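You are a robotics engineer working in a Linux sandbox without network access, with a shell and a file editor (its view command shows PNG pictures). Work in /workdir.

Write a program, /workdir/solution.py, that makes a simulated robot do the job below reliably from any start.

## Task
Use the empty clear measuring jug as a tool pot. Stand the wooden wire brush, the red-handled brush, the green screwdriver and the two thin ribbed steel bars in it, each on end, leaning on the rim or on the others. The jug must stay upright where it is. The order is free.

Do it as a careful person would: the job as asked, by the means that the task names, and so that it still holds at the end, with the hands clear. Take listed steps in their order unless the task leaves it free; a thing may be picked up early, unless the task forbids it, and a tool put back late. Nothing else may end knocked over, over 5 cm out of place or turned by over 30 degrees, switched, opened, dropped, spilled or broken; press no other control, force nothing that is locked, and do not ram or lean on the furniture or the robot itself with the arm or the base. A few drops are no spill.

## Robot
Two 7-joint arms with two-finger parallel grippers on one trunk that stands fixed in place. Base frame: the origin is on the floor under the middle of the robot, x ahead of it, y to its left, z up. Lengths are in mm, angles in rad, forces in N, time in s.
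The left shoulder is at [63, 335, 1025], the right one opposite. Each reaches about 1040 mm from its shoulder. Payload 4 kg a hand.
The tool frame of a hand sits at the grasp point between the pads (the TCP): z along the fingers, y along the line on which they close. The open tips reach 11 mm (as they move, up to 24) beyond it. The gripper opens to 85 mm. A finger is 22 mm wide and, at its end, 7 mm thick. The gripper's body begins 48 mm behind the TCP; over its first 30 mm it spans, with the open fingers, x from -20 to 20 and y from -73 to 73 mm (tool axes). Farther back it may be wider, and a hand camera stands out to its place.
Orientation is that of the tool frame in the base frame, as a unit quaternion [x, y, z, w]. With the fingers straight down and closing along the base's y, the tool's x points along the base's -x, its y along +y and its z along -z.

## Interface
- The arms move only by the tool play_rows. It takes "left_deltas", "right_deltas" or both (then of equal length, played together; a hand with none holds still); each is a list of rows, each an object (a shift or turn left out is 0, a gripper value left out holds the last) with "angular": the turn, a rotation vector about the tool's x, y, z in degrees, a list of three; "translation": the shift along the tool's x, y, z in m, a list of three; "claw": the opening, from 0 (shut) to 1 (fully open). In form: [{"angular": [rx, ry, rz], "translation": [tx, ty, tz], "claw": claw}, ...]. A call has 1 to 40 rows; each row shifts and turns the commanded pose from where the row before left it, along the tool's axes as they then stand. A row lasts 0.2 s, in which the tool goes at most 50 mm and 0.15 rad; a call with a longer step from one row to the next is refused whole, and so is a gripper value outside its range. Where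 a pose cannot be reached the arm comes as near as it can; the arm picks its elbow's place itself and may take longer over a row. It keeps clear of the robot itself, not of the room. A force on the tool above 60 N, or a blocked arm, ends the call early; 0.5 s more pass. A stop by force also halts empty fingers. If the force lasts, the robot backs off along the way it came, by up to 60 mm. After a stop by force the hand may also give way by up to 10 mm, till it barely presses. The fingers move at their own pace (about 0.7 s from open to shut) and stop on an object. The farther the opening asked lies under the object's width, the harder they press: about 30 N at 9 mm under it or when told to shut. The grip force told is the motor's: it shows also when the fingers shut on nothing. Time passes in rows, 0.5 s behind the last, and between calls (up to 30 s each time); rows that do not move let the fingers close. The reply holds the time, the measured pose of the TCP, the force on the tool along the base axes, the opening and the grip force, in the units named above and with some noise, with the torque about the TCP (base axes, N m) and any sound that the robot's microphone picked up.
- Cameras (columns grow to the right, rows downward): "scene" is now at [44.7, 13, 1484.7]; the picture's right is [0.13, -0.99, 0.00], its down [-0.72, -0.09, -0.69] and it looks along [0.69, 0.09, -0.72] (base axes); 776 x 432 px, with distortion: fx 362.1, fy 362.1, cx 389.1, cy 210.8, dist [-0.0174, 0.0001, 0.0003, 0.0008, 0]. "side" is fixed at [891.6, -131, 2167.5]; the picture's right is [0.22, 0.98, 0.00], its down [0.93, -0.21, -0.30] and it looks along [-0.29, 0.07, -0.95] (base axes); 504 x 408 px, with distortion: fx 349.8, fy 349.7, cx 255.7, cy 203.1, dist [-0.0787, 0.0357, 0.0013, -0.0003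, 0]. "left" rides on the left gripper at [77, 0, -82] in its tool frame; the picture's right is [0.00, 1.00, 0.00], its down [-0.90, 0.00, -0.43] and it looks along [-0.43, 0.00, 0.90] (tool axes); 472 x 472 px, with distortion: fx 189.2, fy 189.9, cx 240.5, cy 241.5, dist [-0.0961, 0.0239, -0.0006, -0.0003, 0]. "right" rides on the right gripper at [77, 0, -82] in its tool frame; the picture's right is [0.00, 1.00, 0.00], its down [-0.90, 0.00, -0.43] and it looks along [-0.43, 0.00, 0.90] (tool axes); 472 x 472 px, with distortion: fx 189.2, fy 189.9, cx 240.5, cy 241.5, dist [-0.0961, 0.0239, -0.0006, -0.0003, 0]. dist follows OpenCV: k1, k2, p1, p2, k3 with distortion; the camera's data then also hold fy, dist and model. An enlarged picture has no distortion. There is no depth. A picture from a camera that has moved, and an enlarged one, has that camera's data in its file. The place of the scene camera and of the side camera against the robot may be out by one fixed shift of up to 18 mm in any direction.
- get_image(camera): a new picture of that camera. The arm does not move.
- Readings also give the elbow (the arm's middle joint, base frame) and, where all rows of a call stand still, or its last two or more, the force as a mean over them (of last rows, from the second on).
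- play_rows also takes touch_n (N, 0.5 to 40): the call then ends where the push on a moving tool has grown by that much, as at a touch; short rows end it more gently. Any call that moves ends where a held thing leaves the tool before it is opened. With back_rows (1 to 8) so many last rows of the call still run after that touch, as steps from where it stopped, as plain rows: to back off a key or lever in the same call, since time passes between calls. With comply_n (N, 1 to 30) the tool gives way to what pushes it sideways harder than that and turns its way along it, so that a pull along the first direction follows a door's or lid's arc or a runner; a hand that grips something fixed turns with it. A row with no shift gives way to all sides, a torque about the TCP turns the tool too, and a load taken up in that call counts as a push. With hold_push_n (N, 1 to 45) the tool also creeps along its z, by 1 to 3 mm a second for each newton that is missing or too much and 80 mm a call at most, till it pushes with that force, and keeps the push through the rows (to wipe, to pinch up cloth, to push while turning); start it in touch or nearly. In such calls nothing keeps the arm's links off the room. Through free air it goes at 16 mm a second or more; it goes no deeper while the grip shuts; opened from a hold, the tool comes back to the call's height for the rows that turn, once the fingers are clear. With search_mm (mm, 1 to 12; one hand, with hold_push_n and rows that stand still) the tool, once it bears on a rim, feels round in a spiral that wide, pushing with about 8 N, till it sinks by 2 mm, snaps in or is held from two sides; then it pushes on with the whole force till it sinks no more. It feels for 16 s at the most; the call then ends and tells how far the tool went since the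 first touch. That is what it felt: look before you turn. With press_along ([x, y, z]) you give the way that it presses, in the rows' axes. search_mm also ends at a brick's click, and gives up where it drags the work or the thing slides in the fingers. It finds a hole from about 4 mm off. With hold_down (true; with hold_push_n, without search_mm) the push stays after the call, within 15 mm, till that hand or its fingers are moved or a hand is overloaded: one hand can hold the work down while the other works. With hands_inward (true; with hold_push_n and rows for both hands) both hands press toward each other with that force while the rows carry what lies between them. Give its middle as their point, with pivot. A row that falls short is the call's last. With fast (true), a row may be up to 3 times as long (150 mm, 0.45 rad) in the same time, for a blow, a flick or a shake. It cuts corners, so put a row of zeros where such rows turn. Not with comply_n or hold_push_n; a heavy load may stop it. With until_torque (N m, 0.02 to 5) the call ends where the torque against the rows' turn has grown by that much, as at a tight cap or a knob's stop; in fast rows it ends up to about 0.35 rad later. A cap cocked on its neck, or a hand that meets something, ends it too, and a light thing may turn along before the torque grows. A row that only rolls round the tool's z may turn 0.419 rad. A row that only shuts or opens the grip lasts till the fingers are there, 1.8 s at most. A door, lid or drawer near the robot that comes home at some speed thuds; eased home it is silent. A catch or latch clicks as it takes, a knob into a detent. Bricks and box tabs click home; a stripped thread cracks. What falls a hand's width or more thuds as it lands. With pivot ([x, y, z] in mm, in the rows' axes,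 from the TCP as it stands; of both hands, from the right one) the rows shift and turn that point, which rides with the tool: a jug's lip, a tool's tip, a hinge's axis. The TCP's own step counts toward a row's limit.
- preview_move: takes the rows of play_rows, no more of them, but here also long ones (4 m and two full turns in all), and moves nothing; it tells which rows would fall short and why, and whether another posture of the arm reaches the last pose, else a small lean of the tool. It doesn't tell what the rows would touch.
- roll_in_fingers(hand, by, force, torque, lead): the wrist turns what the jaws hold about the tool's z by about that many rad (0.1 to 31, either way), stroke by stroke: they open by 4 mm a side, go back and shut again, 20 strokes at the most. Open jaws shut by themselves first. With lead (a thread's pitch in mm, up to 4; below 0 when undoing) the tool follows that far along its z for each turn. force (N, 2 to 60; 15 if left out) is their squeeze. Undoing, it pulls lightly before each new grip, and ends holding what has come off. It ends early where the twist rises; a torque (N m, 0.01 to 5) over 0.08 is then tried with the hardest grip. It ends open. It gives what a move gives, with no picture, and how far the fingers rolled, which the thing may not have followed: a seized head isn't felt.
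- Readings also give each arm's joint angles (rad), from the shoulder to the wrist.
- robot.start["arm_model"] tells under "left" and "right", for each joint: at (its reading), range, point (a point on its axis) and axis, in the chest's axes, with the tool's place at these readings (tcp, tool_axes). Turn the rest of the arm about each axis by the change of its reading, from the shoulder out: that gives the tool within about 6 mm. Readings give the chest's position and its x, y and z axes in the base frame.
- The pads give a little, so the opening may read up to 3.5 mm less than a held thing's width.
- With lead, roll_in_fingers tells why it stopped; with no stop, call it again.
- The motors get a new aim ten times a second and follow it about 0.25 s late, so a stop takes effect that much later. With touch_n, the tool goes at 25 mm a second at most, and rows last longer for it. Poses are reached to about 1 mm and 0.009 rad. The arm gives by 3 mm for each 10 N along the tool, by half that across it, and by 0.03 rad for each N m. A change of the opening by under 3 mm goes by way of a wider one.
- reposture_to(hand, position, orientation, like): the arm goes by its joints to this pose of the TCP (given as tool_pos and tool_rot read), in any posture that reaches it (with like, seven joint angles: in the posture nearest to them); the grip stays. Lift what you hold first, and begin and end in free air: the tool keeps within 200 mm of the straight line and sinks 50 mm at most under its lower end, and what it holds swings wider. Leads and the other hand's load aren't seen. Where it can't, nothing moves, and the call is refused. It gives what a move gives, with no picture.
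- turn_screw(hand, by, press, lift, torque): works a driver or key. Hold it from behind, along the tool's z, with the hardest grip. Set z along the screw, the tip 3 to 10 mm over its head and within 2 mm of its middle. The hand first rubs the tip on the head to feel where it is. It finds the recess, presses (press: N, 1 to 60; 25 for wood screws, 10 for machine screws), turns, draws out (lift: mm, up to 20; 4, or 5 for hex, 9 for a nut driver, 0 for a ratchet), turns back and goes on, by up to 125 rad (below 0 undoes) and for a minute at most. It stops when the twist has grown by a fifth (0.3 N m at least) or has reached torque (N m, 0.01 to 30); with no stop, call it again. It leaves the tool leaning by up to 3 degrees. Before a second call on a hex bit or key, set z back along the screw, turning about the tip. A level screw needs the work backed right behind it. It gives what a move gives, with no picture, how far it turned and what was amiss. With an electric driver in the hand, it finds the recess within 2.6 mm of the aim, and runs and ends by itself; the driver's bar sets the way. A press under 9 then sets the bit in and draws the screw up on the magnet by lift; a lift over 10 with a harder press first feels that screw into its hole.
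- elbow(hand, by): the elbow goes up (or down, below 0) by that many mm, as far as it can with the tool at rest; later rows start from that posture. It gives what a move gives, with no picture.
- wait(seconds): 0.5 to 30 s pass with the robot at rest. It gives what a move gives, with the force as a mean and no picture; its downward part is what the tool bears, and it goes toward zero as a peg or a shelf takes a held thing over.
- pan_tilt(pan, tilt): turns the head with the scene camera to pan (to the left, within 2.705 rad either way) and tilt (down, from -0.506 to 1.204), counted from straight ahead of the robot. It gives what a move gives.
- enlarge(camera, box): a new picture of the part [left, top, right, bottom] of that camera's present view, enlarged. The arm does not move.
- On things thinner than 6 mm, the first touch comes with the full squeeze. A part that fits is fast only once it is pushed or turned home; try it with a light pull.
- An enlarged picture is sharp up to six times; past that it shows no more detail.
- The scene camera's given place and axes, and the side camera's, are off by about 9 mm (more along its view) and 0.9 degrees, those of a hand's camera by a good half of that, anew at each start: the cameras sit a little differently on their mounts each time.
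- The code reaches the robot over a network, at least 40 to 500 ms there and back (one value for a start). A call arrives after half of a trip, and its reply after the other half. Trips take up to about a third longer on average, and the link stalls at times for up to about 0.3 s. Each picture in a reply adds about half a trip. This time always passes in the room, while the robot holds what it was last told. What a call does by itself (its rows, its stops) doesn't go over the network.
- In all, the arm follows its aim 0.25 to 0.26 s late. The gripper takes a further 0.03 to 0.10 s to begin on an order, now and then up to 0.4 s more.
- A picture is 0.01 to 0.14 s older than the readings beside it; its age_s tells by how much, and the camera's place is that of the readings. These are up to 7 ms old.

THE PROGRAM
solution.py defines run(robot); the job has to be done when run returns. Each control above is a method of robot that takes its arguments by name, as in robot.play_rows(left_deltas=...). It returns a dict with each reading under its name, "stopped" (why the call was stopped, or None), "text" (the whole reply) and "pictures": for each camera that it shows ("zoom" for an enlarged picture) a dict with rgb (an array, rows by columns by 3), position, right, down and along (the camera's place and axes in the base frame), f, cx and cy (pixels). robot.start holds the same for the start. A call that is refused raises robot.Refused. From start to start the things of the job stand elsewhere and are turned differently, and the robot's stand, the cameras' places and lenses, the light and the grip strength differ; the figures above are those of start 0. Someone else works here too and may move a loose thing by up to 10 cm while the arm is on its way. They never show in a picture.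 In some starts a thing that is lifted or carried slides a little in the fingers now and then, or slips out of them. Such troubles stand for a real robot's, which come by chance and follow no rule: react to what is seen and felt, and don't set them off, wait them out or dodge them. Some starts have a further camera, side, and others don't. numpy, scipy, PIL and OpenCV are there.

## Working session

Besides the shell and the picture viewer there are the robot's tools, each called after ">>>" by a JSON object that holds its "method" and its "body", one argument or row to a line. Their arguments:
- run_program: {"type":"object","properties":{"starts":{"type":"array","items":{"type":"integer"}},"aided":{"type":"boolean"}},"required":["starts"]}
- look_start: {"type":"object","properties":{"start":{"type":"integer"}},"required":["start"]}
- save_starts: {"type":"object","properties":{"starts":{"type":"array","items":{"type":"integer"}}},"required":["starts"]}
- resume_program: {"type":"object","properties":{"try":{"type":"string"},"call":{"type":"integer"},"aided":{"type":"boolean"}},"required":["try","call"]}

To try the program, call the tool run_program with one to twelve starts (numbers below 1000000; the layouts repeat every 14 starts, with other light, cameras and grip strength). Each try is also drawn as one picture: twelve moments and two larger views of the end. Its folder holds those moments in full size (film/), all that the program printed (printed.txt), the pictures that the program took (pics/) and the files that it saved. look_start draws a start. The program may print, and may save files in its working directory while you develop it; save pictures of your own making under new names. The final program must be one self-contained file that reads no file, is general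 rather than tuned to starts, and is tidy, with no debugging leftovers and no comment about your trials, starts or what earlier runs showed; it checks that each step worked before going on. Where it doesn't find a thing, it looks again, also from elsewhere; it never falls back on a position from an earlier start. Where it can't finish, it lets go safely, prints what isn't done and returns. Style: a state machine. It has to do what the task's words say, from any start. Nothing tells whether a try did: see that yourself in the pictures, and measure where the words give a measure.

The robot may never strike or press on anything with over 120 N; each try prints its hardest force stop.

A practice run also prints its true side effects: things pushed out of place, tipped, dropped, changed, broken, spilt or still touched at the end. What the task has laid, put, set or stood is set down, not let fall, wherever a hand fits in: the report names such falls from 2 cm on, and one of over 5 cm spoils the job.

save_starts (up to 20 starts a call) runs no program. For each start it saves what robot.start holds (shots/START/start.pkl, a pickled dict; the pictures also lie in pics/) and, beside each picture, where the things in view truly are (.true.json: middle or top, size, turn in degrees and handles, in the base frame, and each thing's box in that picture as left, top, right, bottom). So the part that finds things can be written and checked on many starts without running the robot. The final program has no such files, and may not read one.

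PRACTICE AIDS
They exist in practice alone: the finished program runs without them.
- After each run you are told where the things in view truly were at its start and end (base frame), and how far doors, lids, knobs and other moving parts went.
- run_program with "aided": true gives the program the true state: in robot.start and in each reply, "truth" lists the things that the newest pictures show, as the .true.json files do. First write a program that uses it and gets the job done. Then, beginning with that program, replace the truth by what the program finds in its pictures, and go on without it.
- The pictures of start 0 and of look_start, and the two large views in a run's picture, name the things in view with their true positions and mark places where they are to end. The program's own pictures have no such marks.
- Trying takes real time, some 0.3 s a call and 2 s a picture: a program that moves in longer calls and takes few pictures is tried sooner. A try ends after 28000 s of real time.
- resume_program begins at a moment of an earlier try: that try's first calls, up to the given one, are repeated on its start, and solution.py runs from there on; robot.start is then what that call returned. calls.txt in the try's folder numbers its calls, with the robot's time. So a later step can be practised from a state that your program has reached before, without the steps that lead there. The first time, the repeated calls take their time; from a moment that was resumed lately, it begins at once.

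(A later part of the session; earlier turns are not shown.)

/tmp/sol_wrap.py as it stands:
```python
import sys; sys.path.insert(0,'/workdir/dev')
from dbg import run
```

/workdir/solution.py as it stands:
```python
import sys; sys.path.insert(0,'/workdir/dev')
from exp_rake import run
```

```bash
cd /workdir; cp /tmp/sol_wrap.py solution.py; cat dev/dbg.py; cat dev/src/00_head.py; cat dev/src/70_job.py
```

```text
"""Development wrapper: records every call, logs beliefs against the truth, draws overlays."""
import sys,os,time,pickle,traceback
os.environ.setdefault('OMP_NUM_THREADS','1')
import sol
from sol import *
np.set_printoptions(precision=1,suppress=True,linewidth=200)
NAMES={'wire brush':WIRE_BRUSH,'grease brush':RED_BRUSH,'cross screwdriver':SCREWDRIVER,'ribbed cross bar':BAR}
class Rec:
    def __init__(s,robot,log):
        s._r,s.start,s.Refused,s.log,s.n,s.truth,s.t=robot,robot.start,robot.Refused,log,0,{},0
        os.makedirs('rec',exist_ok=True); s.dump(robot.start)
    def dump(s,x):
        with open(f'rec/{s.n//50:03d}.pkl','ab') as f: pickle.dump(x,f)
    def __getattr__(s,name):
        def f(**k):
            s.n+=1
            try: r=getattr(s._r,name)(**k)
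            except s.Refused as e:
                s.dump((name,k,str(e))); s.log(f'   {s.n} {name} REFUSED {e}'); raise
            s.dump((name,k,r))
            if r.get('truth'): s.truth=[t for t in r['truth'] if t['name'] in NAMES or 'jug' in t['name']] or s.truth
            h=k.get('hand') or next((h for h in HANDS if h+'_deltas' in k),None)
            if h:
                s.t=r['time']
                extra=[x for x in r if 'reach' in x or 'sound' in x or 'short' in x]
                s.log(f"   {s.n} {name[:4]}{len(k.get(h+'_deltas',[])) or ''} t{r['time']} {h[0]} p{np.array(r[h+'_tool_pos'])} F{np.linalg.norm(r[h+'_contact_force']):.1f} w{r[h+'_width']} q{np.array(r[h+'_joint angles'])}"+(f" dq{np.abs(np.array(r[h+'_joint angles'])-k['like']).max():.2f}" if 'like' in k else '')+(' STOP '+r['stopped'][:70] if r['stopped'] else '')+''.join(f' [{x}: {r[x]}]' for x in extra))
            return r
        return f
class Dbg(Job):
    def __init__(s,robot,draw=True):
        s.out=open('log.txt','w'); s.rec=Rec(robot,s.log) if not isinstance(robot,Replay) else robot; s.draw=draw; s.views=[]
        sol.print=lambda *a:(s.log('!! '+' '.join(map(str,a))),print(*a))
        super().__init__(s.rec)
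        look=s.body.look
        def look2(*a,**k):
            v=look(*a,**k); v.n=s.rec.n; v.clean={k:x.copy() for k,x in v.looks.items()}; s.views.append(v); return v
        s.body.look=look2
    def log(s,x): s.out.write(x+'\n'); s.out.flush()
    def describe(s,t):
        if t.foot is None: return f'{t.kind.name[:5]}:None'
        c=t.point(t.kind.length/2); o=f'{t.kind.name[:5]}:{t.place}'
        if t.place in('jug','hand'): o+=f' foot{t.foot-s.jug.base} {np.degrees(np.arccos(t.axis[2])):.0f}@{np.degrees(np.arctan2(t.axis[1],t.axis[0])):.0f}'
        else: o+=f' c{c} yaw{np.degrees(np.arctan2(t.axis[1],t.axis[0])):.0f}'
        T=[x for x in s.rec.truth if NAMES.get(x['name']) is t.kind]
        if T:
            x=min(T,key=lambda x:np.linalg.norm(c-x['centre'])); o+=f" err{c-x['centre']} z{x['foot_top_z']}"
            if t.place=='jug' and x.get('handles'):
                a=unit(np.array(x['handles'][0])-x['centre']); a=a*np.sign(a[2]); o+=f" true{np.degrees(np.arccos(a[2])):.0f}@{np.degrees(np.arctan2(a[1],a[0])):.0f}"
        if t.doubted: o+=' DOUBTED' 
        return o
    def wrap(s,name,views,f,which):
        fresh=[]
        for v in views:
            w=View.__new__(View); w.__dict__.update(v.__dict__); w.looks=v.clean; fresh.append(w)
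        if not isinstance(s.rec,Replay):
            with open('cases.pkl','ab') as fh: pickle.dump(dict(name=name,views=[(v.camera,v.n,s.body.mounts[v.camera],v.typical,np.packbits(np.isnan(v.clean['red']))) for v in views],tools=[(t.kind.name,t.place,t.foot,t.axis,t.face) for t in s.tools],jug=(s.jug.base,s.jug.handle),level=s.level,truth=s.rec.truth,hold=s.hold and (s.tools.index(s.tool),s.hold.foot,s.hold.axis,s.hold.opening,s.body.pose(s.hand))),fh)
        r=f()
        for t in which():
            shs,ags=sightings(t.kind,t.foot,t.axis,fresh) if t.foot is not None else (np.zeros(1),)*2; sh=shs.max()
            if sh>.7 or t.place!='bench': s.log(f'  {name} {s.describe(t)} seen '+' '.join(f'{int(a*9.9)}{int(b*9.9)}' for a,b in zip(shs,ags)))
        if s.draw:
            for v in views:
                im=v.rgb[...,::-1].copy(); im[np.isnan(v.clean['red'])]//=2
                for t in s.tools:
                    if t.foot is not None:
                        for p in v.project(t.point(np.linspace(0,t.kind.length,9))):
                            if np.abs(p).max()<3000: cv2.circle(im,tuple(p.round().astype(int)),2,{'jug':(255,255,0),'hand':(255,0,255),'bench':(0,255,255),None:(0,0,255)}[t.place],-1)
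                for h in(0,145):
                    for p in v.project(s.jug.base+UP*h+heading(np.arange(16)*np.pi/8)*s.jug.radius(h)):
                        if np.abs(p).max()<3000: cv2.circle(im,tuple(p.round().astype(int)),1,(0,255,0),-1)
                cv2.imwrite(f'ov_{v.n:03d}.jpg',im)
        return r
    def update_lying(s,views): return s.wrap('lying',views,lambda:Job.update_lying(s,views),lambda:s.tools_at('bench',None))
    def update_standing(s,views): return s.wrap('stand',views,lambda:Job.update_standing(s,views),lambda:s.tools_at('jug',None))
    def update_hold(s,views,wide=True):
        h=s.hold; r=s.wrap('hold',views,lambda:Job.update_hold(s,views,wide),lambda:[s.tool]); g=s.hold
        s.log(f'  hold s {-h.foot@h.axis:.0f}->{-g.foot@g.axis:.0f} slant {np.degrees(np.arccos(-h.axis[2])):.1f}->{np.degrees(np.arccos(-g.axis[2])):.1f} same={g is h}'); return r
    def update_jug(s,views):
        b,val=fit_jug(views,s.level,s.jug.base,130); old=s.jug.base; r=Job.update_jug(s,views)
        T=[x for x in s.rec.truth if 'jug' in x['name']]
        s.log(f'  jug {r} val{val:.2f} shift{(b-old)[:2]}'+(f" err{(s.jug.base-T[0]['centre']+15*heading(np.radians(T[0]['yaw'])))[:2]} yaw{T[0]['yaw']} z{T[0]['foot_top_z']}" if T else '')); return r
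    def straddles(s):
        r=Job.straddles(s); t=s.tool; v=s.views[-1:]; f,a,val=fit_lying(t.kind,t.foot,t.axis,v,s.level); off=f+a*s.grasp.s-t.point(s.grasp.s); R=s.body.pose(s.hand)[1]
        s.log(f'  straddles {r} {t.kind.name[:5]} share{sightings(t.kind,t.foot,t.axis,v)[0][0]:.2f} exp{sightings(t.kind,t.foot,t.axis,v)[1][0]:.2f} fit{sightings(t.kind,f,a,v)[1][0]:.2f} lat{off@R[:,1]:.0f} along{off@a:.0f}'); return r
    def go_over_jug(s,like):
        r=Job.go_over_jug(s,like)
        if r:
            p,R=s.stand.p,s.stand.R; a=R@s.hold.axis
            s.log(f'  plan c{s.stand.cost:.1f} foot{(p+R@s.hold.foot-s.jug.base)[:2]} {np.degrees(np.arccos(a[2])):.0f}@{np.degrees(np.arctan2(a[1],a[0])):.0f} az{np.degrees(np.arctan2(R[1,2],R[0,2])):.0f} pit{-np.degrees(np.arcsin(R[2,2])):.0f} q{s.stand.postures[0]}')
        else: s.log('  plan NONE')
        return r
    def step(s,state):
        s.log(f'== {state.name} t{s.rec.t} cpu{time.process_time():.0f}'+(f' {s.hand} {s.tool.kind.name} {s.grasp} direct={s.direct}' if state is State.REACH else ''))
        s.views=[]
        return super().step(state)
def records(d):
    import glob
    for fn in sorted(glob.glob(d+'/rec/*.pkl')):
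        with open(fn,'rb') as f:
            while True:
                try: yield pickle.load(f)
                except EOFError: break
class Replay:
    class Refused(Exception): pass
    def __init__(s,d):
        s.f=records(d); s.start=next(s.f); s.n=0; s.truth={}; s.t=0
    def __getattr__(s,name):
        def f(**k):
            n,k0,r=next(s.f,('end',0,0)); s.n+=1
            if n!=name: raise EOFError(f'diverged at {s.n}: {name} vs {n}')
            if isinstance(r,str): raise s.Refused(r)
            if r.get('truth'): s.truth=[t for t in r['truth'] if t['name'] in NAMES or 'jug' in t['name']] or s.truth
            s.t=r.get('time',s.t)
            return r
        return f
def run(robot):
    j=Dbg(robot)
    try: j.run()
    except Exception:
        j.log(traceback.format_exc()); print(traceback.format_exc()[-700:])
"""Stand five tools on end in a clear measuring jug.

Lengths are in mm and angles in rad unless a name says degrees; places are in the base frame.
"""
import contextlib
import itertools
from dataclasses import dataclass, field, replace
from enum import Enum, auto

import cv2
import numpy as np
from scipy import ndimage
from scipy.optimize import least_squares
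from scipy.spatial.transform import Rotation

UP = np.array([0.0, 0.0, 1.0])
HANDS = {"left": 1, "right": -1}
OTHER = {"left": "right", "right": "left"}


# ---------------------------------------------------------------- geometry

def unit(v):
    v = np.asarray(v, float)
    return v / np.maximum(np.linalg.norm(v, axis=-1, keepdims=True), 1e-9)


def dot(a, b):
    return np.sum(a * b, axis=-1)


def heading(angle):
    """Level unit vectors."""
    angle = np.asarray(angle, float)
    return np.stack([np.cos(angle), np.sin(angle), np.zeros_like(angle)], -1)


def turn(rotvec):
    return Rotation.from_rotvec(rotvec).as_matrix()


def blur(image, sigma):
    return cv2.GaussianBlur(image.astype(np.float32), (0, 0), sigma)


def ramp(x, low, high):
    """0 at low and 1 at high, whichever is the greater."""
    return np.clip((x - low) / (high - low), 0, 1)


def disc(radius):
    return cv2.getStructuringElement(cv2.MORPH_ELLIPSE, (2 * int(radius) + 1,) * 2)


def refine(score, start, spread, rounds=8, count=120):
    """Climbs a score that takes many rows of parameters at once; returns the best row and its score."""
    rng = np.random.default_rng(0)
    best, spread = np.array(start, float), np.array(spread, float)
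    for _ in range(rounds):
        rows = best + spread * rng.normal(size=(count, len(best))) * rng.uniform(0.2, 1, (count, 1))
        rows[0] = best
        values = score(rows)
        best, spread = rows[values.argmax()], spread * 0.72
    return best, values.max()



# ---------------------------------------------------------------- the job

class State(Enum):
    SURVEY = auto()
    CHOOSE = auto()
    REACH = auto()
    RAKE = auto()
    GRIP = auto()
    CARRY = auto()
    LOWER = auto()
    RELEASE = auto()
    LAY_DOWN = auto()
    INSPECT = auto()
    SEARCH = auto()
    RECOVER = auto()
    FINISH = auto()


def box_around(middles, reach, top):
    """The corners of a box that stands on each of these points."""
    corners = np.array(list(itertools.product((-reach, reach), (-reach, reach), (0, top))))
    return (np.reshape(middles, (-1, 1, 3)) + corners).reshape(-1, 3)


class Job:
    """The state machine: each state is the method of its name and returns the next state."""
    TOUR = (((530, 110), -10, 65), ((660, 330), -60, 48), ((560, 500), 20, 68))
    MAX_STEPS, MAX_SETBACKS, MAX_ATTEMPTS, MAX_CARRIES, MAX_SEARCHES = 220, 12, 9, 4, 3

    def __init__(self, robot):
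        self.body = Body(robot)
        self.level, self.bench, self.jug = 900.0, None, None
        self.tools = [Tool(kind) for kind in (SCREWDRIVER, RED_BRUSH, WIRE_BRUSH, BAR, BAR)]
        self.hand = self.tool = self.grasp = self.postures = self.stand = None
        self.direct, self.failed_grasps, self.failed_stands = True, [], []
        self.surveys = self.searches = self.carries = self.setbacks = 0

    def run(self):
        state = State.SURVEY
        for _ in range(self.MAX_STEPS):
            if state is State.FINISH:
                break
            state = self.step(state)
        self.finish()

    def step(self, state):
        try:
            return getattr(self, state.name.lower())()
        except Dropped:
            print(f"The {self.tool.kind.name} slipped out of the fingers.")
            self.body.loads[self.hand], self.tool.place, self.searches = None, None, 0
        except Blocked as reason:
            print(f"A move was cut short: {reason}")
            self.setbacks += 1
        return State.RECOVER if self.setbacks < self.MAX_SETBACKS else State.FINISH

    # ------------------------------------------------------------ moving about

    @property
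    def hold(self):
        return self.body.loads.get(self.hand)

    def tools_at(self, *places):
        return [tool for tool in self.tools if tool.place in places]

    def room(self, hand, without=None):
        tools = [tool for tool in self.tools_at("bench", "jug") if tool is not without]
        crown = max([Jug.HEIGHT] + [tool.kind.length + 6 for tool in tools if tool.place == "jug"])
        return Room(self.level, self.bench, self.jug, tools, self.body.outline(OTHER[hand]), crown)

    def margin(self, hand, p, R):
        """How clear of everything the hand, with what it holds, would be at this pose."""
        balls = self.body.hand_and_load(hand)
        return self.room(hand).margins(place_points(balls[:, :3], p, R), balls[:, 3]).min()

    def travel(self, hand, p, R, postures):
        """Takes the hand, with what it holds, to a pose by a way that is clear."""
        body, room, balls = self.body, self.room(hand), self.body.hand_and_load(hand)
        hold, now = body.loads[hand], body.joints(hand)
        way = now[5] * postures[0][5] > 0 and plan_glide(body.arms[hand], room, body.pose(hand), (p, R), now, postures[0], balls)
        if way:
            body.trace(hand, *way)
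            if np.abs(body.joints(hand) - postures[0]).max() > 0.35:
                body.follow(hand, postures[:1], p, R)
            return
        load = hold and hold.foot + hold.axis * hold.tool.kind.balance
        for goals, low in ((postures[:2], load), (postures[1::-1], load), (postures[:2], None), (postures[1::-1], None)):
            route = plan_route(body.arms[hand], room, body.joints(hand), goals, balls, low)
            with contextlib.suppress(Refused):
                if route is not None:
                    return body.follow(hand, route, p, R)
        raise Blocked("there is no clear way")

    def travel_to_any(self, hand, poses, margin, like=None):
        """Goes to the first of these poses that is clear and within reach; tells whether there was one."""
        here, frame = self.body.pose(hand)
        for p, R in poses:
            if self.margin(hand, p, R) < margin:
                continue
            if np.linalg.norm(here - p) < 25 and np.abs(frame - R).max() < 0.1:
                return True
            postures = self.body.arms[hand].postures([(p, R)], self.body.joints(hand) if like is None else like)
            if postures:
                self.travel(hand, p, R, postures if like is None else postures[:1])
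                return True
        return False

    def stand_by(self, hand):
        """Puts the hand to its own side of the jug, where its camera watches the jug."""
        side = HANDS[hand]
        self.travel_to_any(hand, [(self.jug.base + heading(np.radians(side * bearing)) * away + UP * height,
                                   hand_frame(side * (bearing - 180), 11))
                                  for height in (250, 310) for away in (320, 270) for bearing in (122, 110, 135)], 35)

    # ------------------------------------------------------------ looking

    def look(self, cameras, points):
        return [self.body.look(camera, self.level, points) for camera in cameras]
< truncated lines 306-407 >
...[0] - self.jug.base, axis=1).min() < 190 and min(costs) > 5

    def plan_taking(self, hands, direct):
        """How to take the tool: (hand, tool with its foot chosen, grasp, postures, whether to stand it up at once)."""
        options, stands = [], {}
        for hand, way in itertools.product(hands if direct else (), self.tool.ways()):
            for cost, grasp, postures in self.grasps(hand, way, standing_grasps(way.kind)):
                key = hand, grasp.s
                if key not in stands and not any(cost > option[0] for option in options):
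                    stands[key] = self.plan_stand(hand, grasp.hold(way, *grasp.pose(way, self.level)[:2]))
                if stands.get(key):
                    options.append((cost + stands[key].cost / 3 + 2 * (hand != hands[0]), (hand, way, grasp, postures, True)))
        handicap = 6 + 3 * self.tool.attempts
        if not any(option[0] < handicap for option in options):
            handicap += min(self.takers().values()) if options else 0
            for hand in hands:
                for cost, grasp, postures in itertools.islice(self.grasps(hand, self.tool, carrying_grasps(self.tool.kind)), 1):
                    options.append((cost + handicap + 2 * (hand != hands[0]), (hand, self.tool, grasp, postures, False)))
        for hand in () if options else hands:
            moves = rakes(self.tool, self.body.arms[hand], self.room(hand, self.tool))
            for cost, rake, postures in itertools.islice(self.grasps(hand, self.tool, moves), 1):
                options.append((cost, (hand, self.tool, rake, postures, False)))
        return min(options, key=lambda option: option[0], default=(0, None))[1]

    # ------------------------------------------------------------ the states

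    def survey(self):
        """Calibrates the cameras, finds the jug and the tools, and maps the rest."""
        self.surveys += 1
        views = self.tour(-40 * (self.surveys - 1))
        self.level = calibrate(views, self.body.mounts, self.level)
        base, value = fit_jug(views, self.level)
        if value < 1.2:
            return State.SURVEY if self.surveys < self.MAX_SEARCHES else State.FINISH
        for camera in self.body.lenses:
            colours = [view.typical for view in views if view.camera == camera]
            self.body.bench_colours[camera] = np.median(colours, axis=0) if colours else None
        self.jug, self.bench = Jug(base), Bench(views, self.level)
        self.jug.handle = find_handle(self.jug, views)
        self.update_lying(views)
        self.bench.map_clutter(views, self.jug, self.tools_at("bench"))
        return State.CHOOSE

    def choose(self):
        """Picks the next tool and how to take it: to stand it up at once, or to lay it better first."""
        missing = self.jug.doubted or self.tools_at(None)
        if self.searches < (self.MAX_SEARCHES if missing else any(tool.doubted for tool in self.tools)):
            return State.SEARCH
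        left = [tool for tool in self.tools_at("bench") if tool.attempts < self.MAX_ATTEMPTS and not self.jug.doubted]
        hemmed = [tool for tool in left[1:] if tool.attempts < 2 and not self.tools_at("jug") and self.hemmed_in(tool)]
        for tool, direct in [(tool, False) for tool in hemmed] + [(tool, True) for tool in left]:
            self.tool, y = tool, tool.point(tool.kind.balance)[1]
            hands = sorted((hand for hand in HANDS if HANDS[hand] * y > -250), key=lambda hand: -HANDS[hand] * y)
            self.stand_by(OTHER[hands[0]])
            plan = self.plan_taking(hands, direct)
            if plan:
                self.hand, way, self.grasp, self.postures, self.direct = plan
                tool.foot, tool.axis = way.foot, way.axis
                tool.attempts += 1
                return State.REACH
        return State.FINISH

    def reach(self):
        """Goes over the tool and looks whether it still lies there."""
        hand, tool, ends = self.hand, self.tool, self.tool.ends()
        self.stand_by(OTHER[hand])
        p, R, _ = self.grasp.pose(tool, self.level)
        self.body.set_fingers(hand, self.grasp.opening(tool))
        self.travel(hand, p + UP * HOVER, R, self.postures)
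        self.update_lying(self.look((hand, "scene"), box_around(ends, 110, 0)))
        if tool.place != "bench" or np.abs(tool.ends() - ends).max() > 20:
            print(f"The {tool.kind.name} isn't where it was.")
            return State.CHOOSE
        return State.RAKE if isinstance(self.grasp, Rake) else State.GRIP

    def rake(self):
        """Draws a tool that can't be gripped where it lies along the bench, and looks where it has got to."""
        body, hand, tool, way = self.body, self.hand, self.tool, self.grasp.way(self.tool)
        (p, R, _), before = self.grasp.pose(tool, self.level), tool.ends()
        if self.feel_down(p, R):
            body.slide(hand, body.pose(hand)[0] + way * (self.grasp.stroke + 8), R, step=4, touch=8)
            tool.foot = tool.foot + way * max((body.pose(hand)[0] - p) @ way - 8, 0)
            body.slide(hand, body.pose(hand)[0] - 6 * way + 3 * UP, R)
        else:
            self.failed_grasps.append(tool.point(self.grasp.s))
        body.slide(hand, body.pose(hand)[0] + UP * HOVER, R, step=10)
        self.update_lying(self.look((hand, "scene"), box_around([before, tool.ends()], 80, 0)))
        return State.CHOOSE

    def grip(self):
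        """Shuts the fingers on the tool, once they are seen to be round it, and lifts it."""
        body, hand, tool, grasp = self.body, self.hand, self.tool, self.grasp
        p, R, _ = grasp.pose(tool, self.level)
        if self.feel_down(p, R) and self.straddles():
            body.set_fingers(hand, 0)
            if max(2, 0.6 * grasp.width(tool) - 2) < body.opening(hand) < grasp.width(tool) + 14:
                hold = grasp.hold(tool, *body.pose(hand))
                body.loads[hand] = Hold(tool, hold.foot * (1, 0, 1), unit(hold.axis * (1, 0, 1)), body.opening(hand))
                tool.place, self.carries, self.failed_stands = "hand", 0, []
                body.slide(hand, p + UP * HOVER, R, step=10)
                return State.CARRY if self.direct else State.LAY_DOWN
            body.set_fingers(hand, grasp.opening(tool))
        print(f"The {tool.kind.name} couldn't be gripped there.")
        self.failed_grasps.append(tool.point(grasp.s))
        body.slide(hand, p + UP * HOVER, R, step=10)
        self.update_lying(self.look((hand, "scene"), box_around(tool.ends(), 110, 0)))
        return State.CHOOSE

    def feel_down(self, p, R):
        """Lowers the open fingers round the tool, by the feel of the bench; tells whether nothing was in their way."""
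        body, hand = self.body, self.hand
        height = lowest_tip(p, R, self.grasp.opening(self.tool)) - self.level
        body.slide(hand, p + UP * HOVER, R)
        touched = (body.slide(hand, p + UP * 8, R, step=4, touch=4)
                   or body.slide(hand, p - UP * (height + 6) * (height < 9), R, step=1.2, touch=2.5))
        raised = (body.pose(hand)[0][2] - p[2] + height) * touched
        if raised < 6:
            body.slide(hand, p + UP * raised, R)
        return raised < 6

    def straddles(self):
        """Looks whether the tool lies between the open fingers. A view too poor to tell counts as a yes."""
        tool, (p, R) = self.tool, self.body.pose(self.hand)
        views = self.look([self.hand], box_around(tool.ends(), 30, 0))
        foot, axis, _ = fit_lying(tool.kind, tool.foot, tool.axis, views, self.level)
        off = foot + axis * self.grasp.s - tool.point(self.grasp.s)
        if agreement(tool.kind, foot, axis, views, 0.15) > 0.45:
            return abs(off @ R[:, 1]) < 9 and abs(off @ axis) < 18
        return tool.attempts > 3 or not agreement(tool.kind, tool.foot, tool.axis, views, 0.15) < 0.08

    def carry(self):
        """Holds the tool upright beside the jug, looks at both, and brings its foot over the chosen spot."""
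        hand, side = self.hand, HANDS[self.hand]
        self.carries += 1
        stand = self.carries <= self.MAX_CARRIES and self.plan_stand(hand, self.hold)
        if not stand:
            return State.LAY_DOWN
        spots = [(lift / 60 + away / 100 + abs(bearing - 100) / 60, stand.p + UP * lift + away * heading(np.radians(side * bearing)))
                 for lift in (70, 130, 190, 260) for away in (140, 180, 220) for bearing in (100, 80, 60, 125)]
        spots.sort(key=lambda spot: spot[0] + max(self.bench.front + 120 - spot[1][0], 0) / 30)
        self.travel_to_any(hand, [(p, stand.R) for _, p in spots] + [(stand.p + stand.rise, stand.R)], 30, like=stand.postures[0])
        views = self.look_at_jug()
        self.update_hold(views)
        if not self.update_jug(views):
            return State.LAY_DOWN
        if self.failed_stands:
            self.update_standing(views)
        return State.LOWER if self.go_over_jug(stand.R) else State.LAY_DOWN

    def go_over_jug(self, like):
        """Plans how to stand the tool and takes it high over that spot; tells whether there was a way."""
        self.stand = stand = self.plan_stand(self.hand, self.hold, like)
        if stand:
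            self.travel(self.hand, stand.p + stand.rise, stand.R, stand.postures)
        return bool(stand)

    def aim(self):
        """Where in the jug the held tool's foot and waist will be."""
        points = self.hold.foot + np.outer((0, Jug.HEIGHT), self.hold.axis)
        return place_points(points, self.stand.p, self.stand.R) - self.jug.base

    def lower(self):
        """Checks the aim, then lowers the tool till its foot is felt on the jug's floor."""
        body, hand, aimed = self.body, self.hand, self.aim()
        views = self.look_at_jug()
        self.update_hold(views)
        if not self.update_jug(views):
            return State.CARRY
        if np.abs(self.aim() - aimed).max() > 4 and not self.go_over_jug(self.stand.R):
            return State.LAY_DOWN
        p, R, last = self.stand.p, self.stand.R, 15 * unit(self.stand.rise)
        body.slide(hand, p + self.stand.rise, R)
        touched = body.slide(hand, p + last, R, step=3, touch=3) or body.slide(hand, p - last, R, step=1.2, touch=2.5)
        self.follow_hold("hand")
        views = self.look_at_jug()
        self.update_jug(views)
        if not touched or self.tool.foot[2] > self.level + Jug.FLOOR + 8:
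            for view in views:
                self.jug.unveil(view)
            blank(views, self.tools_at("jug"))
            self.update_hold(views, wide=False)
        *off, height = self.tool.foot - self.jug.base
        if np.hypot(*off) < Jug.radius(0) + 5 and height < Jug.FLOOR + (8 if touched else 3) + 4 * min(len(self.failed_stands), 2):
            return State.RELEASE
        print(f"The {self.tool.kind.name} didn't reach the jug's floor.")
        self.failed_stands.append((p, self.tool.foot))
        body.slide(hand, p + self.stand.rise, R, step=6)
        return State.CARRY

    def release(self):
        """Lets the tool lean on the rim and draws the open hand back."""
        self.open_hand("jug", release_opening(self.hold))
        p, R = self.body.pose(self.hand)
        self.body.slide(self.hand, p - 70 * R[:, 2], step=7)
        self.searches, self.failed_stands = 0, []
        return State.INSPECT

    def open_hand(self, place, opening):
        self.follow_hold(place)
        self.body.loads[self.hand] = None
        self.body.set_fingers(self.hand, opening)

    def lay_down(self):
        """Lays the held tool on a free patch of the bench from which it can be taken better."""
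        body, hand = self.body, self.hand
        self.carries = self.MAX_CARRIES
        self.update_hold(self.look(body.lenses, box_around(body.pose(hand)[0] - UP * 180, 230, 260)))
        takers = [(body.arms[taker], cost + 2 * (taker != hand)) for taker, cost in self.takers().items()]
        plan = plan_laying(self.hold, body.arms[hand], self.room(hand), body.joints(hand), takers)
        if plan is None:
            raise Blocked("there is no free place for the tool")
        p, R, postures = plan
        self.travel(hand, p + UP * HOVER, R, postures)
        if not body.slide(hand, p + UP * 10, R, step=4, touch=5):
            body.slide(hand, p - UP * 25, R, step=1.5, touch=4)
        self.let_go()
        return State.CHOOSE

    def let_go(self):
        """Opens the fingers on the bench and rises."""
        self.open_hand("bench", self.hold.opening + 18)
        self.body.slide(self.hand, self.body.pose(self.hand)[0] + UP * HOVER, step=10)

    def inspect(self):
        """With both hands clear, looks how the jug and the tools in it stand."""
        for hand in HANDS:
            self.stand_by(hand)
        views = self.look_at_jug()
        if self.update_jug(views):
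            self.update_standing(views)
        return State.CHOOSE

    def search(self):
        """Looks for everything again: first from where the hands stand by, then from all round."""
        self.searches += 1
        if self.searches == 1:
            for hand in HANDS:
                self.stand_by(hand)
            views = self.look_over_bench() + self.look(HANDS, box_around(self.jug.base, 400, 0))
        else:
            views = self.tour(60 * (self.searches % 2))
        self.update_jug(views)
        self.update_lying(views)
        return State.INSPECT if self.tools_at(None) else State.CHOOSE

    def recover(self):
        """After a slip or a blocked move: lifts the hand clear and starts afresh."""
        if self.bench is None:
            return State.SURVEY if self.surveys < self.MAX_SEARCHES else State.FINISH
        for _ in range(8 if self.hand else 0):
            p, R = self.body.pose(self.hand)
            if (self.margin(self.hand, p, R) > 15 or not self.body.arms[self.hand].within_reach(p + UP * 40, R)
                    or self.body.slide(self.hand, p + UP * 40, step=4, touch=6)):
                break
        if self.hold:
            return State.CARRY if self.direct else State.LAY_DOWN
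        return State.CHOOSE

    def finish(self):
        """Sets down anything still held, takes the hands clear and tells what isn't done."""
        try:
            if self.hold:
                below = np.append(self.body.pose(self.hand)[0][:2], self.level)
                if self.body.slide(self.hand, below, step=3, touch=4):
                    self.let_go()
            for hand in HANDS if self.jug else ():
                self.stand_by(hand)
        except (Blocked, Dropped):
            print("A hand couldn't be taken clear.")
        left = [tool.kind.name for tool in self.tools if tool.place != "jug"]
        if self.jug is None or self.jug.doubted:
            print("Not done: the jug isn't seen standing.")
        elif left:
            print(f"Not done: not in the jug: {', '.join(left)}.")
        else:
            print("All five tools stand in the jug.")


def run(robot):
    Job(robot).run()
```

```bash
cd /workdir; cat runs/020_start9/log.txt | cut -c1-220 | head -60
```

```text
== SURVEY t0 cpu1
   3 play35 t9.2 l p[ 530.4  109.2 1199.9] F0.6 w85.3 q[ 0.7  0.2  0.2  1.2  0.1  1.3 -0.3]
   5 play12 t12.6 l p[ 660.9  331.4 1197.5] F0.4 w85.3 q[-0.3  0.5  0.2  0.9 -0.8  1.6  1.4]
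   7 play17 t17.0 l p[ 558.7  498.4 1201.2] F1.0 w85.3 q[ 0.1  0.3  0.6  1.2 -0.2  1.4  0.1]
   8 repo t19.4 l p[ 559.7  500.5 1200.1] F0.7 w85.3 q[-0.3  0.2  0.   1.2  0.   1.4 -0. ] dq0.03
   10 repo t22.1 r p[ 356.1 -459.  1232.7] F0.9 w85.2 q[-0.   0.1  0.4  1.2 -0.1  1.9 -1.8] dq0.04
   11 repo t24.4 r p[ 402.5 -364.  1218. ] F0.3 w85.2 q[ 0.1  0.   0.2  1.3 -0.   1.8 -1.3] dq0.06
   12 repo t26.7 r p[ 470.7 -256.5 1217.9] F0.9 w85.2 q[ 0.3  0.1  0.1  1.3  0.1  1.6 -0.8] dq0.09
   13 repo t28.9 r p[ 530.2 -109.8 1199.7] F0.5 w85.2 q[ 0.5  0.2 -0.   1.2  0.1  1.3 -0.4] dq0.02
   15 play12 t32.3 r p[ 660.1 -331.  1201.2] F1.4 w85.2 q[-0.4  0.5 -0.   0.9 -0.7  1.6  1.3]
   17 play17 t36.7 r p[ 559.  -499.  1199.6] F0.5 w85.2 q[-0.1  0.2  0.3  1.2 -0.1  1.4  0.1]
  lying green:bench c[724.9 195.4 910.5] yaw153 err[-0.1 -0.6 -4.5] z[900.0, 931.0] seen 98 98 57 97 96 00 89 99 00
  lying red-h:bench c[700.  451.6 910.1] yaw47 err[-3.  -5.4  2.1] z[900.0, 917.0] seen 59 39 98 00 99 00 98 00 00
  lying wire :bench c[ 807.9 -369.6  926.6] yaw31 err[ 0.9 -0.6  6.6] z[900.0, 940.0] seen 19 97 00 79 87 97 00 57 97
  lying steel:bench c[ 651.8 -184.   904.5] yaw86 err[ 0.8 -0.   0.5] z[900.0, 907.0] seen 89 98 00 99 99 79 00 99 69
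  lying steel:bench c[ 817.  -141.1  902.9] yaw-148 err[ 1.  -1.1 -1.1] z[900.0, 907.0] seen 99 98 00 99 99 39 00 99 39
== CHOOSE t36.7 cpu23
   22 play20 t64.2 r p[ 601.4 -222.8 1150.2] F1.0 w85.2 q[-0.3  0.4  0.1  1.9 -1.6  1.3  2.2]
BEFORE green:bench c[724.9 195.4 910.5] yaw153 err[-0.1 -0.6 -4.5] z[900.0, 931.0] way[ 0.4  0.9 -0. ]
== REACH t64.2 cpu24 left green screwdriver Rake(s=135, side=-1, pitch=30, stroke=70) direct=False
   23 play1 t65.8 l p[ 560.1  500.1 1199.9] F0.8 w55.2 q[-0.3  0.2  0.   1.1  0.   1.4 -0. ]
   24 play28 t72.1 l p[631.7  80.9 992.7] F0.2 w55.2 q[-0.1  1.2 -0.6  0.6 -0.5  1.7  1.8]
   25 repo t74.3 l p[631.6  82.4 991.8] F0.5 w55.2 q[ 0.   1.1 -0.   0.6 -0.9  1.9  2. ] dq0.02
  lying wire :bench c[ 800.1 -380.4  926.5] yaw36 err[ -6.9 -11.4   6.5] z[900.0, 940.0] seen 87 00
  lying steel:bench c[ 652.9 -183.4  905.1] yaw86 err[1.9 0.6 1.1] z[900.0, 907.0] seen 98 00
  lying steel:bench c[ 814.1 -140.6  903.8] yaw-147 err[-1.9 -0.6 -0.2] z[900.0, 907.0] seen 79 00
== RAKE t74.3 cpu24
   28 play2 t76.3 l p[631.6  82.3 991.8] F1.0 w55.2 q[ 0.   1.1 -0.   0.6 -0.9  1.9  2. ]
   29 play16 t80.2 l p[631.2  82.3 931.1] F0.6 w55.2 q[ 0.   1.2 -0.   0.7 -0.9  1.8  2.1]
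   30 play14 t83.5 l p[631.   81.7 919.4] F1.3 w55.2 q[ 0.   1.2 -0.   0.7 -0.9  1.8  2.1] STOP stopped in row 13 (left hand): the force on the tool changed by as muc
   31 play2 t84.5 l p[631.9  82.8 920.3] F0.7 w55.2 q[ 0.   1.2 -0.   0.7 -0.9  1.8  2.1]
   32 play20 t87.4 l p[648.4 114.6 926.3] F0.7 w55.2 q[-0.   1.2 -0.   0.6 -0.9  1.8  2. ] STOP stopped in row 11 (left hand): the force on the tool changed by as muc
   33 play2 t88.5 l p[646.1 109.  929. ] F0.6 w55.2 q[-0.   1.3 -0.   0.5 -0.9  1.8  2. ]
   34 play9 t90.9 l p[646.  108.3 999.8] F1.4 w55.2 q[-0.   1.2 -0.1  0.4 -0.9  1.9  1.9]
  lying wire :bench c[ 803.6 -375.6  927.6] yaw35 err[-3.4 -6.6  7.6] z[900.0, 940.0] seen 96 00
  lying steel:bench c[ 652.9 -183.9  905.1] yaw86 err[1.9 0.1 1.1] z[900.0, 907.0] seen 98 00
  lying steel:bench c[ 814.8 -141.4  903.9] yaw-148 err[-1.2 -1.4 -0.1] z[900.0, 907.0] seen 89 00
== CHOOSE t90.9 cpu25
   37 play13 t95.3 l p[ 599.9  320.9 1151.6] F0.9 w55.2 q[-0.7  0.5 -0.1  1.7 -1.4  1.4  2.2]
BEFORE wire :bench c[ 803.6 -375.6  927.6] yaw35 err[-3.4 -6.6  7.6] z[900.0, 940.0] way[-0.6  0.8  0. ]
== REACH t95.3 cpu25 right wire brush Rake(s=165, side=1, pitch=46, stroke=70) direct=False
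   38 play1 t96.8 r p[ 601.3 -222.8 1150.5] F1.1 w55.0 q[-0.3  0.4  0.1  1.9 -1.6  1.3  2.2]
   39 repo t100.3 r p[ 639.9 -266.1 1091.6] F0.4 w55.0 q[-0.3  0.5  0.1  1.5 -1.   1.2  1.4] dq0.01
   40 repo t103.7 r p[ 691.8 -320.  1049.2] F0.8 w55.0 q[-0.1  0.6  0.1  1.1 -0.4  1.2  0.5] dq0.01
   41 repo t107.0 r p[ 767.7 -360.3 1006.3] F1.5 w55.0 q[ 0.   0.8  0.   0.8  0.1  1.2 -0.4] dq0.01
   42 repo t110.3 r p[ 856.3 -395.7 1004.7] F0.3 w55.0 q[ 0.2  1.1  0.   0.5  0.7  1.3 -1.2] dq0.04
  lying wire :bench c[ 807.1 -370.6  926.8] yaw32 err[ 0.1 -1.6  6.8] z[900.0, 940.0] seen 38 87
== RAKE t110.3 cpu26
   45 play2 t112.2 r p[ 859.6 -392.2 1004.3] F0.3 w55.0 q[ 0.2  1.1  0.1  0.4  0.7  1.3 -1.2]
   46 play16 t116.0 r p[ 858.3 -392.4  942.3] F0.3 w55.0 q[ 0.2  1.1  0.1  0.6  0.7  1.2 -1.3]
   47 play7 t118.1 r p[ 860.3 -392.6  934.1] F1.0 w55.0 q[ 0.2  1.1  0.1  0.6  0.7  1.2 -1.4]
   48 play2 t119.2 r p[ 858.6 -392.5  935.1] F1.3 w55.0 q[ 0.2  1.1  0.1  0.6  0.7  1.2 -1.4]
   49 play20 t123.8 r p[ 816.8 -327.   935.6] F2.7 w55.0 q[ 0.3  1.   0.1  0.8  0.7  1.2 -1.5]
   50 play2 t124.9 r p[ 820.4 -332.4  937.7] F1.2 w55.0 q[ 0.3  1.   0.1  0.8  0.7  1.2 -1.5]
   51 play9 t127.4 r p[ 820.2 -331.8 1008.1] F0.9 w55.0 q[ 0.3  1.   0.1  0.6  0.7  1.3 -1.4]
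  lying wire :bench c[ 777.2 -320.2  926.8] yaw32 err[0.2 0.8 6.8] z[900.0, 940.0] seen 45 97
  lying steel:bench c[ 648.1 -187.   905.1] yaw87 err[-2.9 -3.   1.1] z[900.0, 907.0] seen 00 79
== CHOOSE t127.4 cpu26
   54 repo t131.3 r p[ 859.7 -314.4 1045.5] F0.1 w55.0 q[ 0.2  0.8 -0.   1.1  0.9  0.7 -1.2] dq0.00
   55 repo t136.1 r p[ 751.2 -242.9 1098.8] F0.3 w55.0 q[-0.2  0.5 -0.   1.7  1.4 -0.7 -1. ] dq0.02
```

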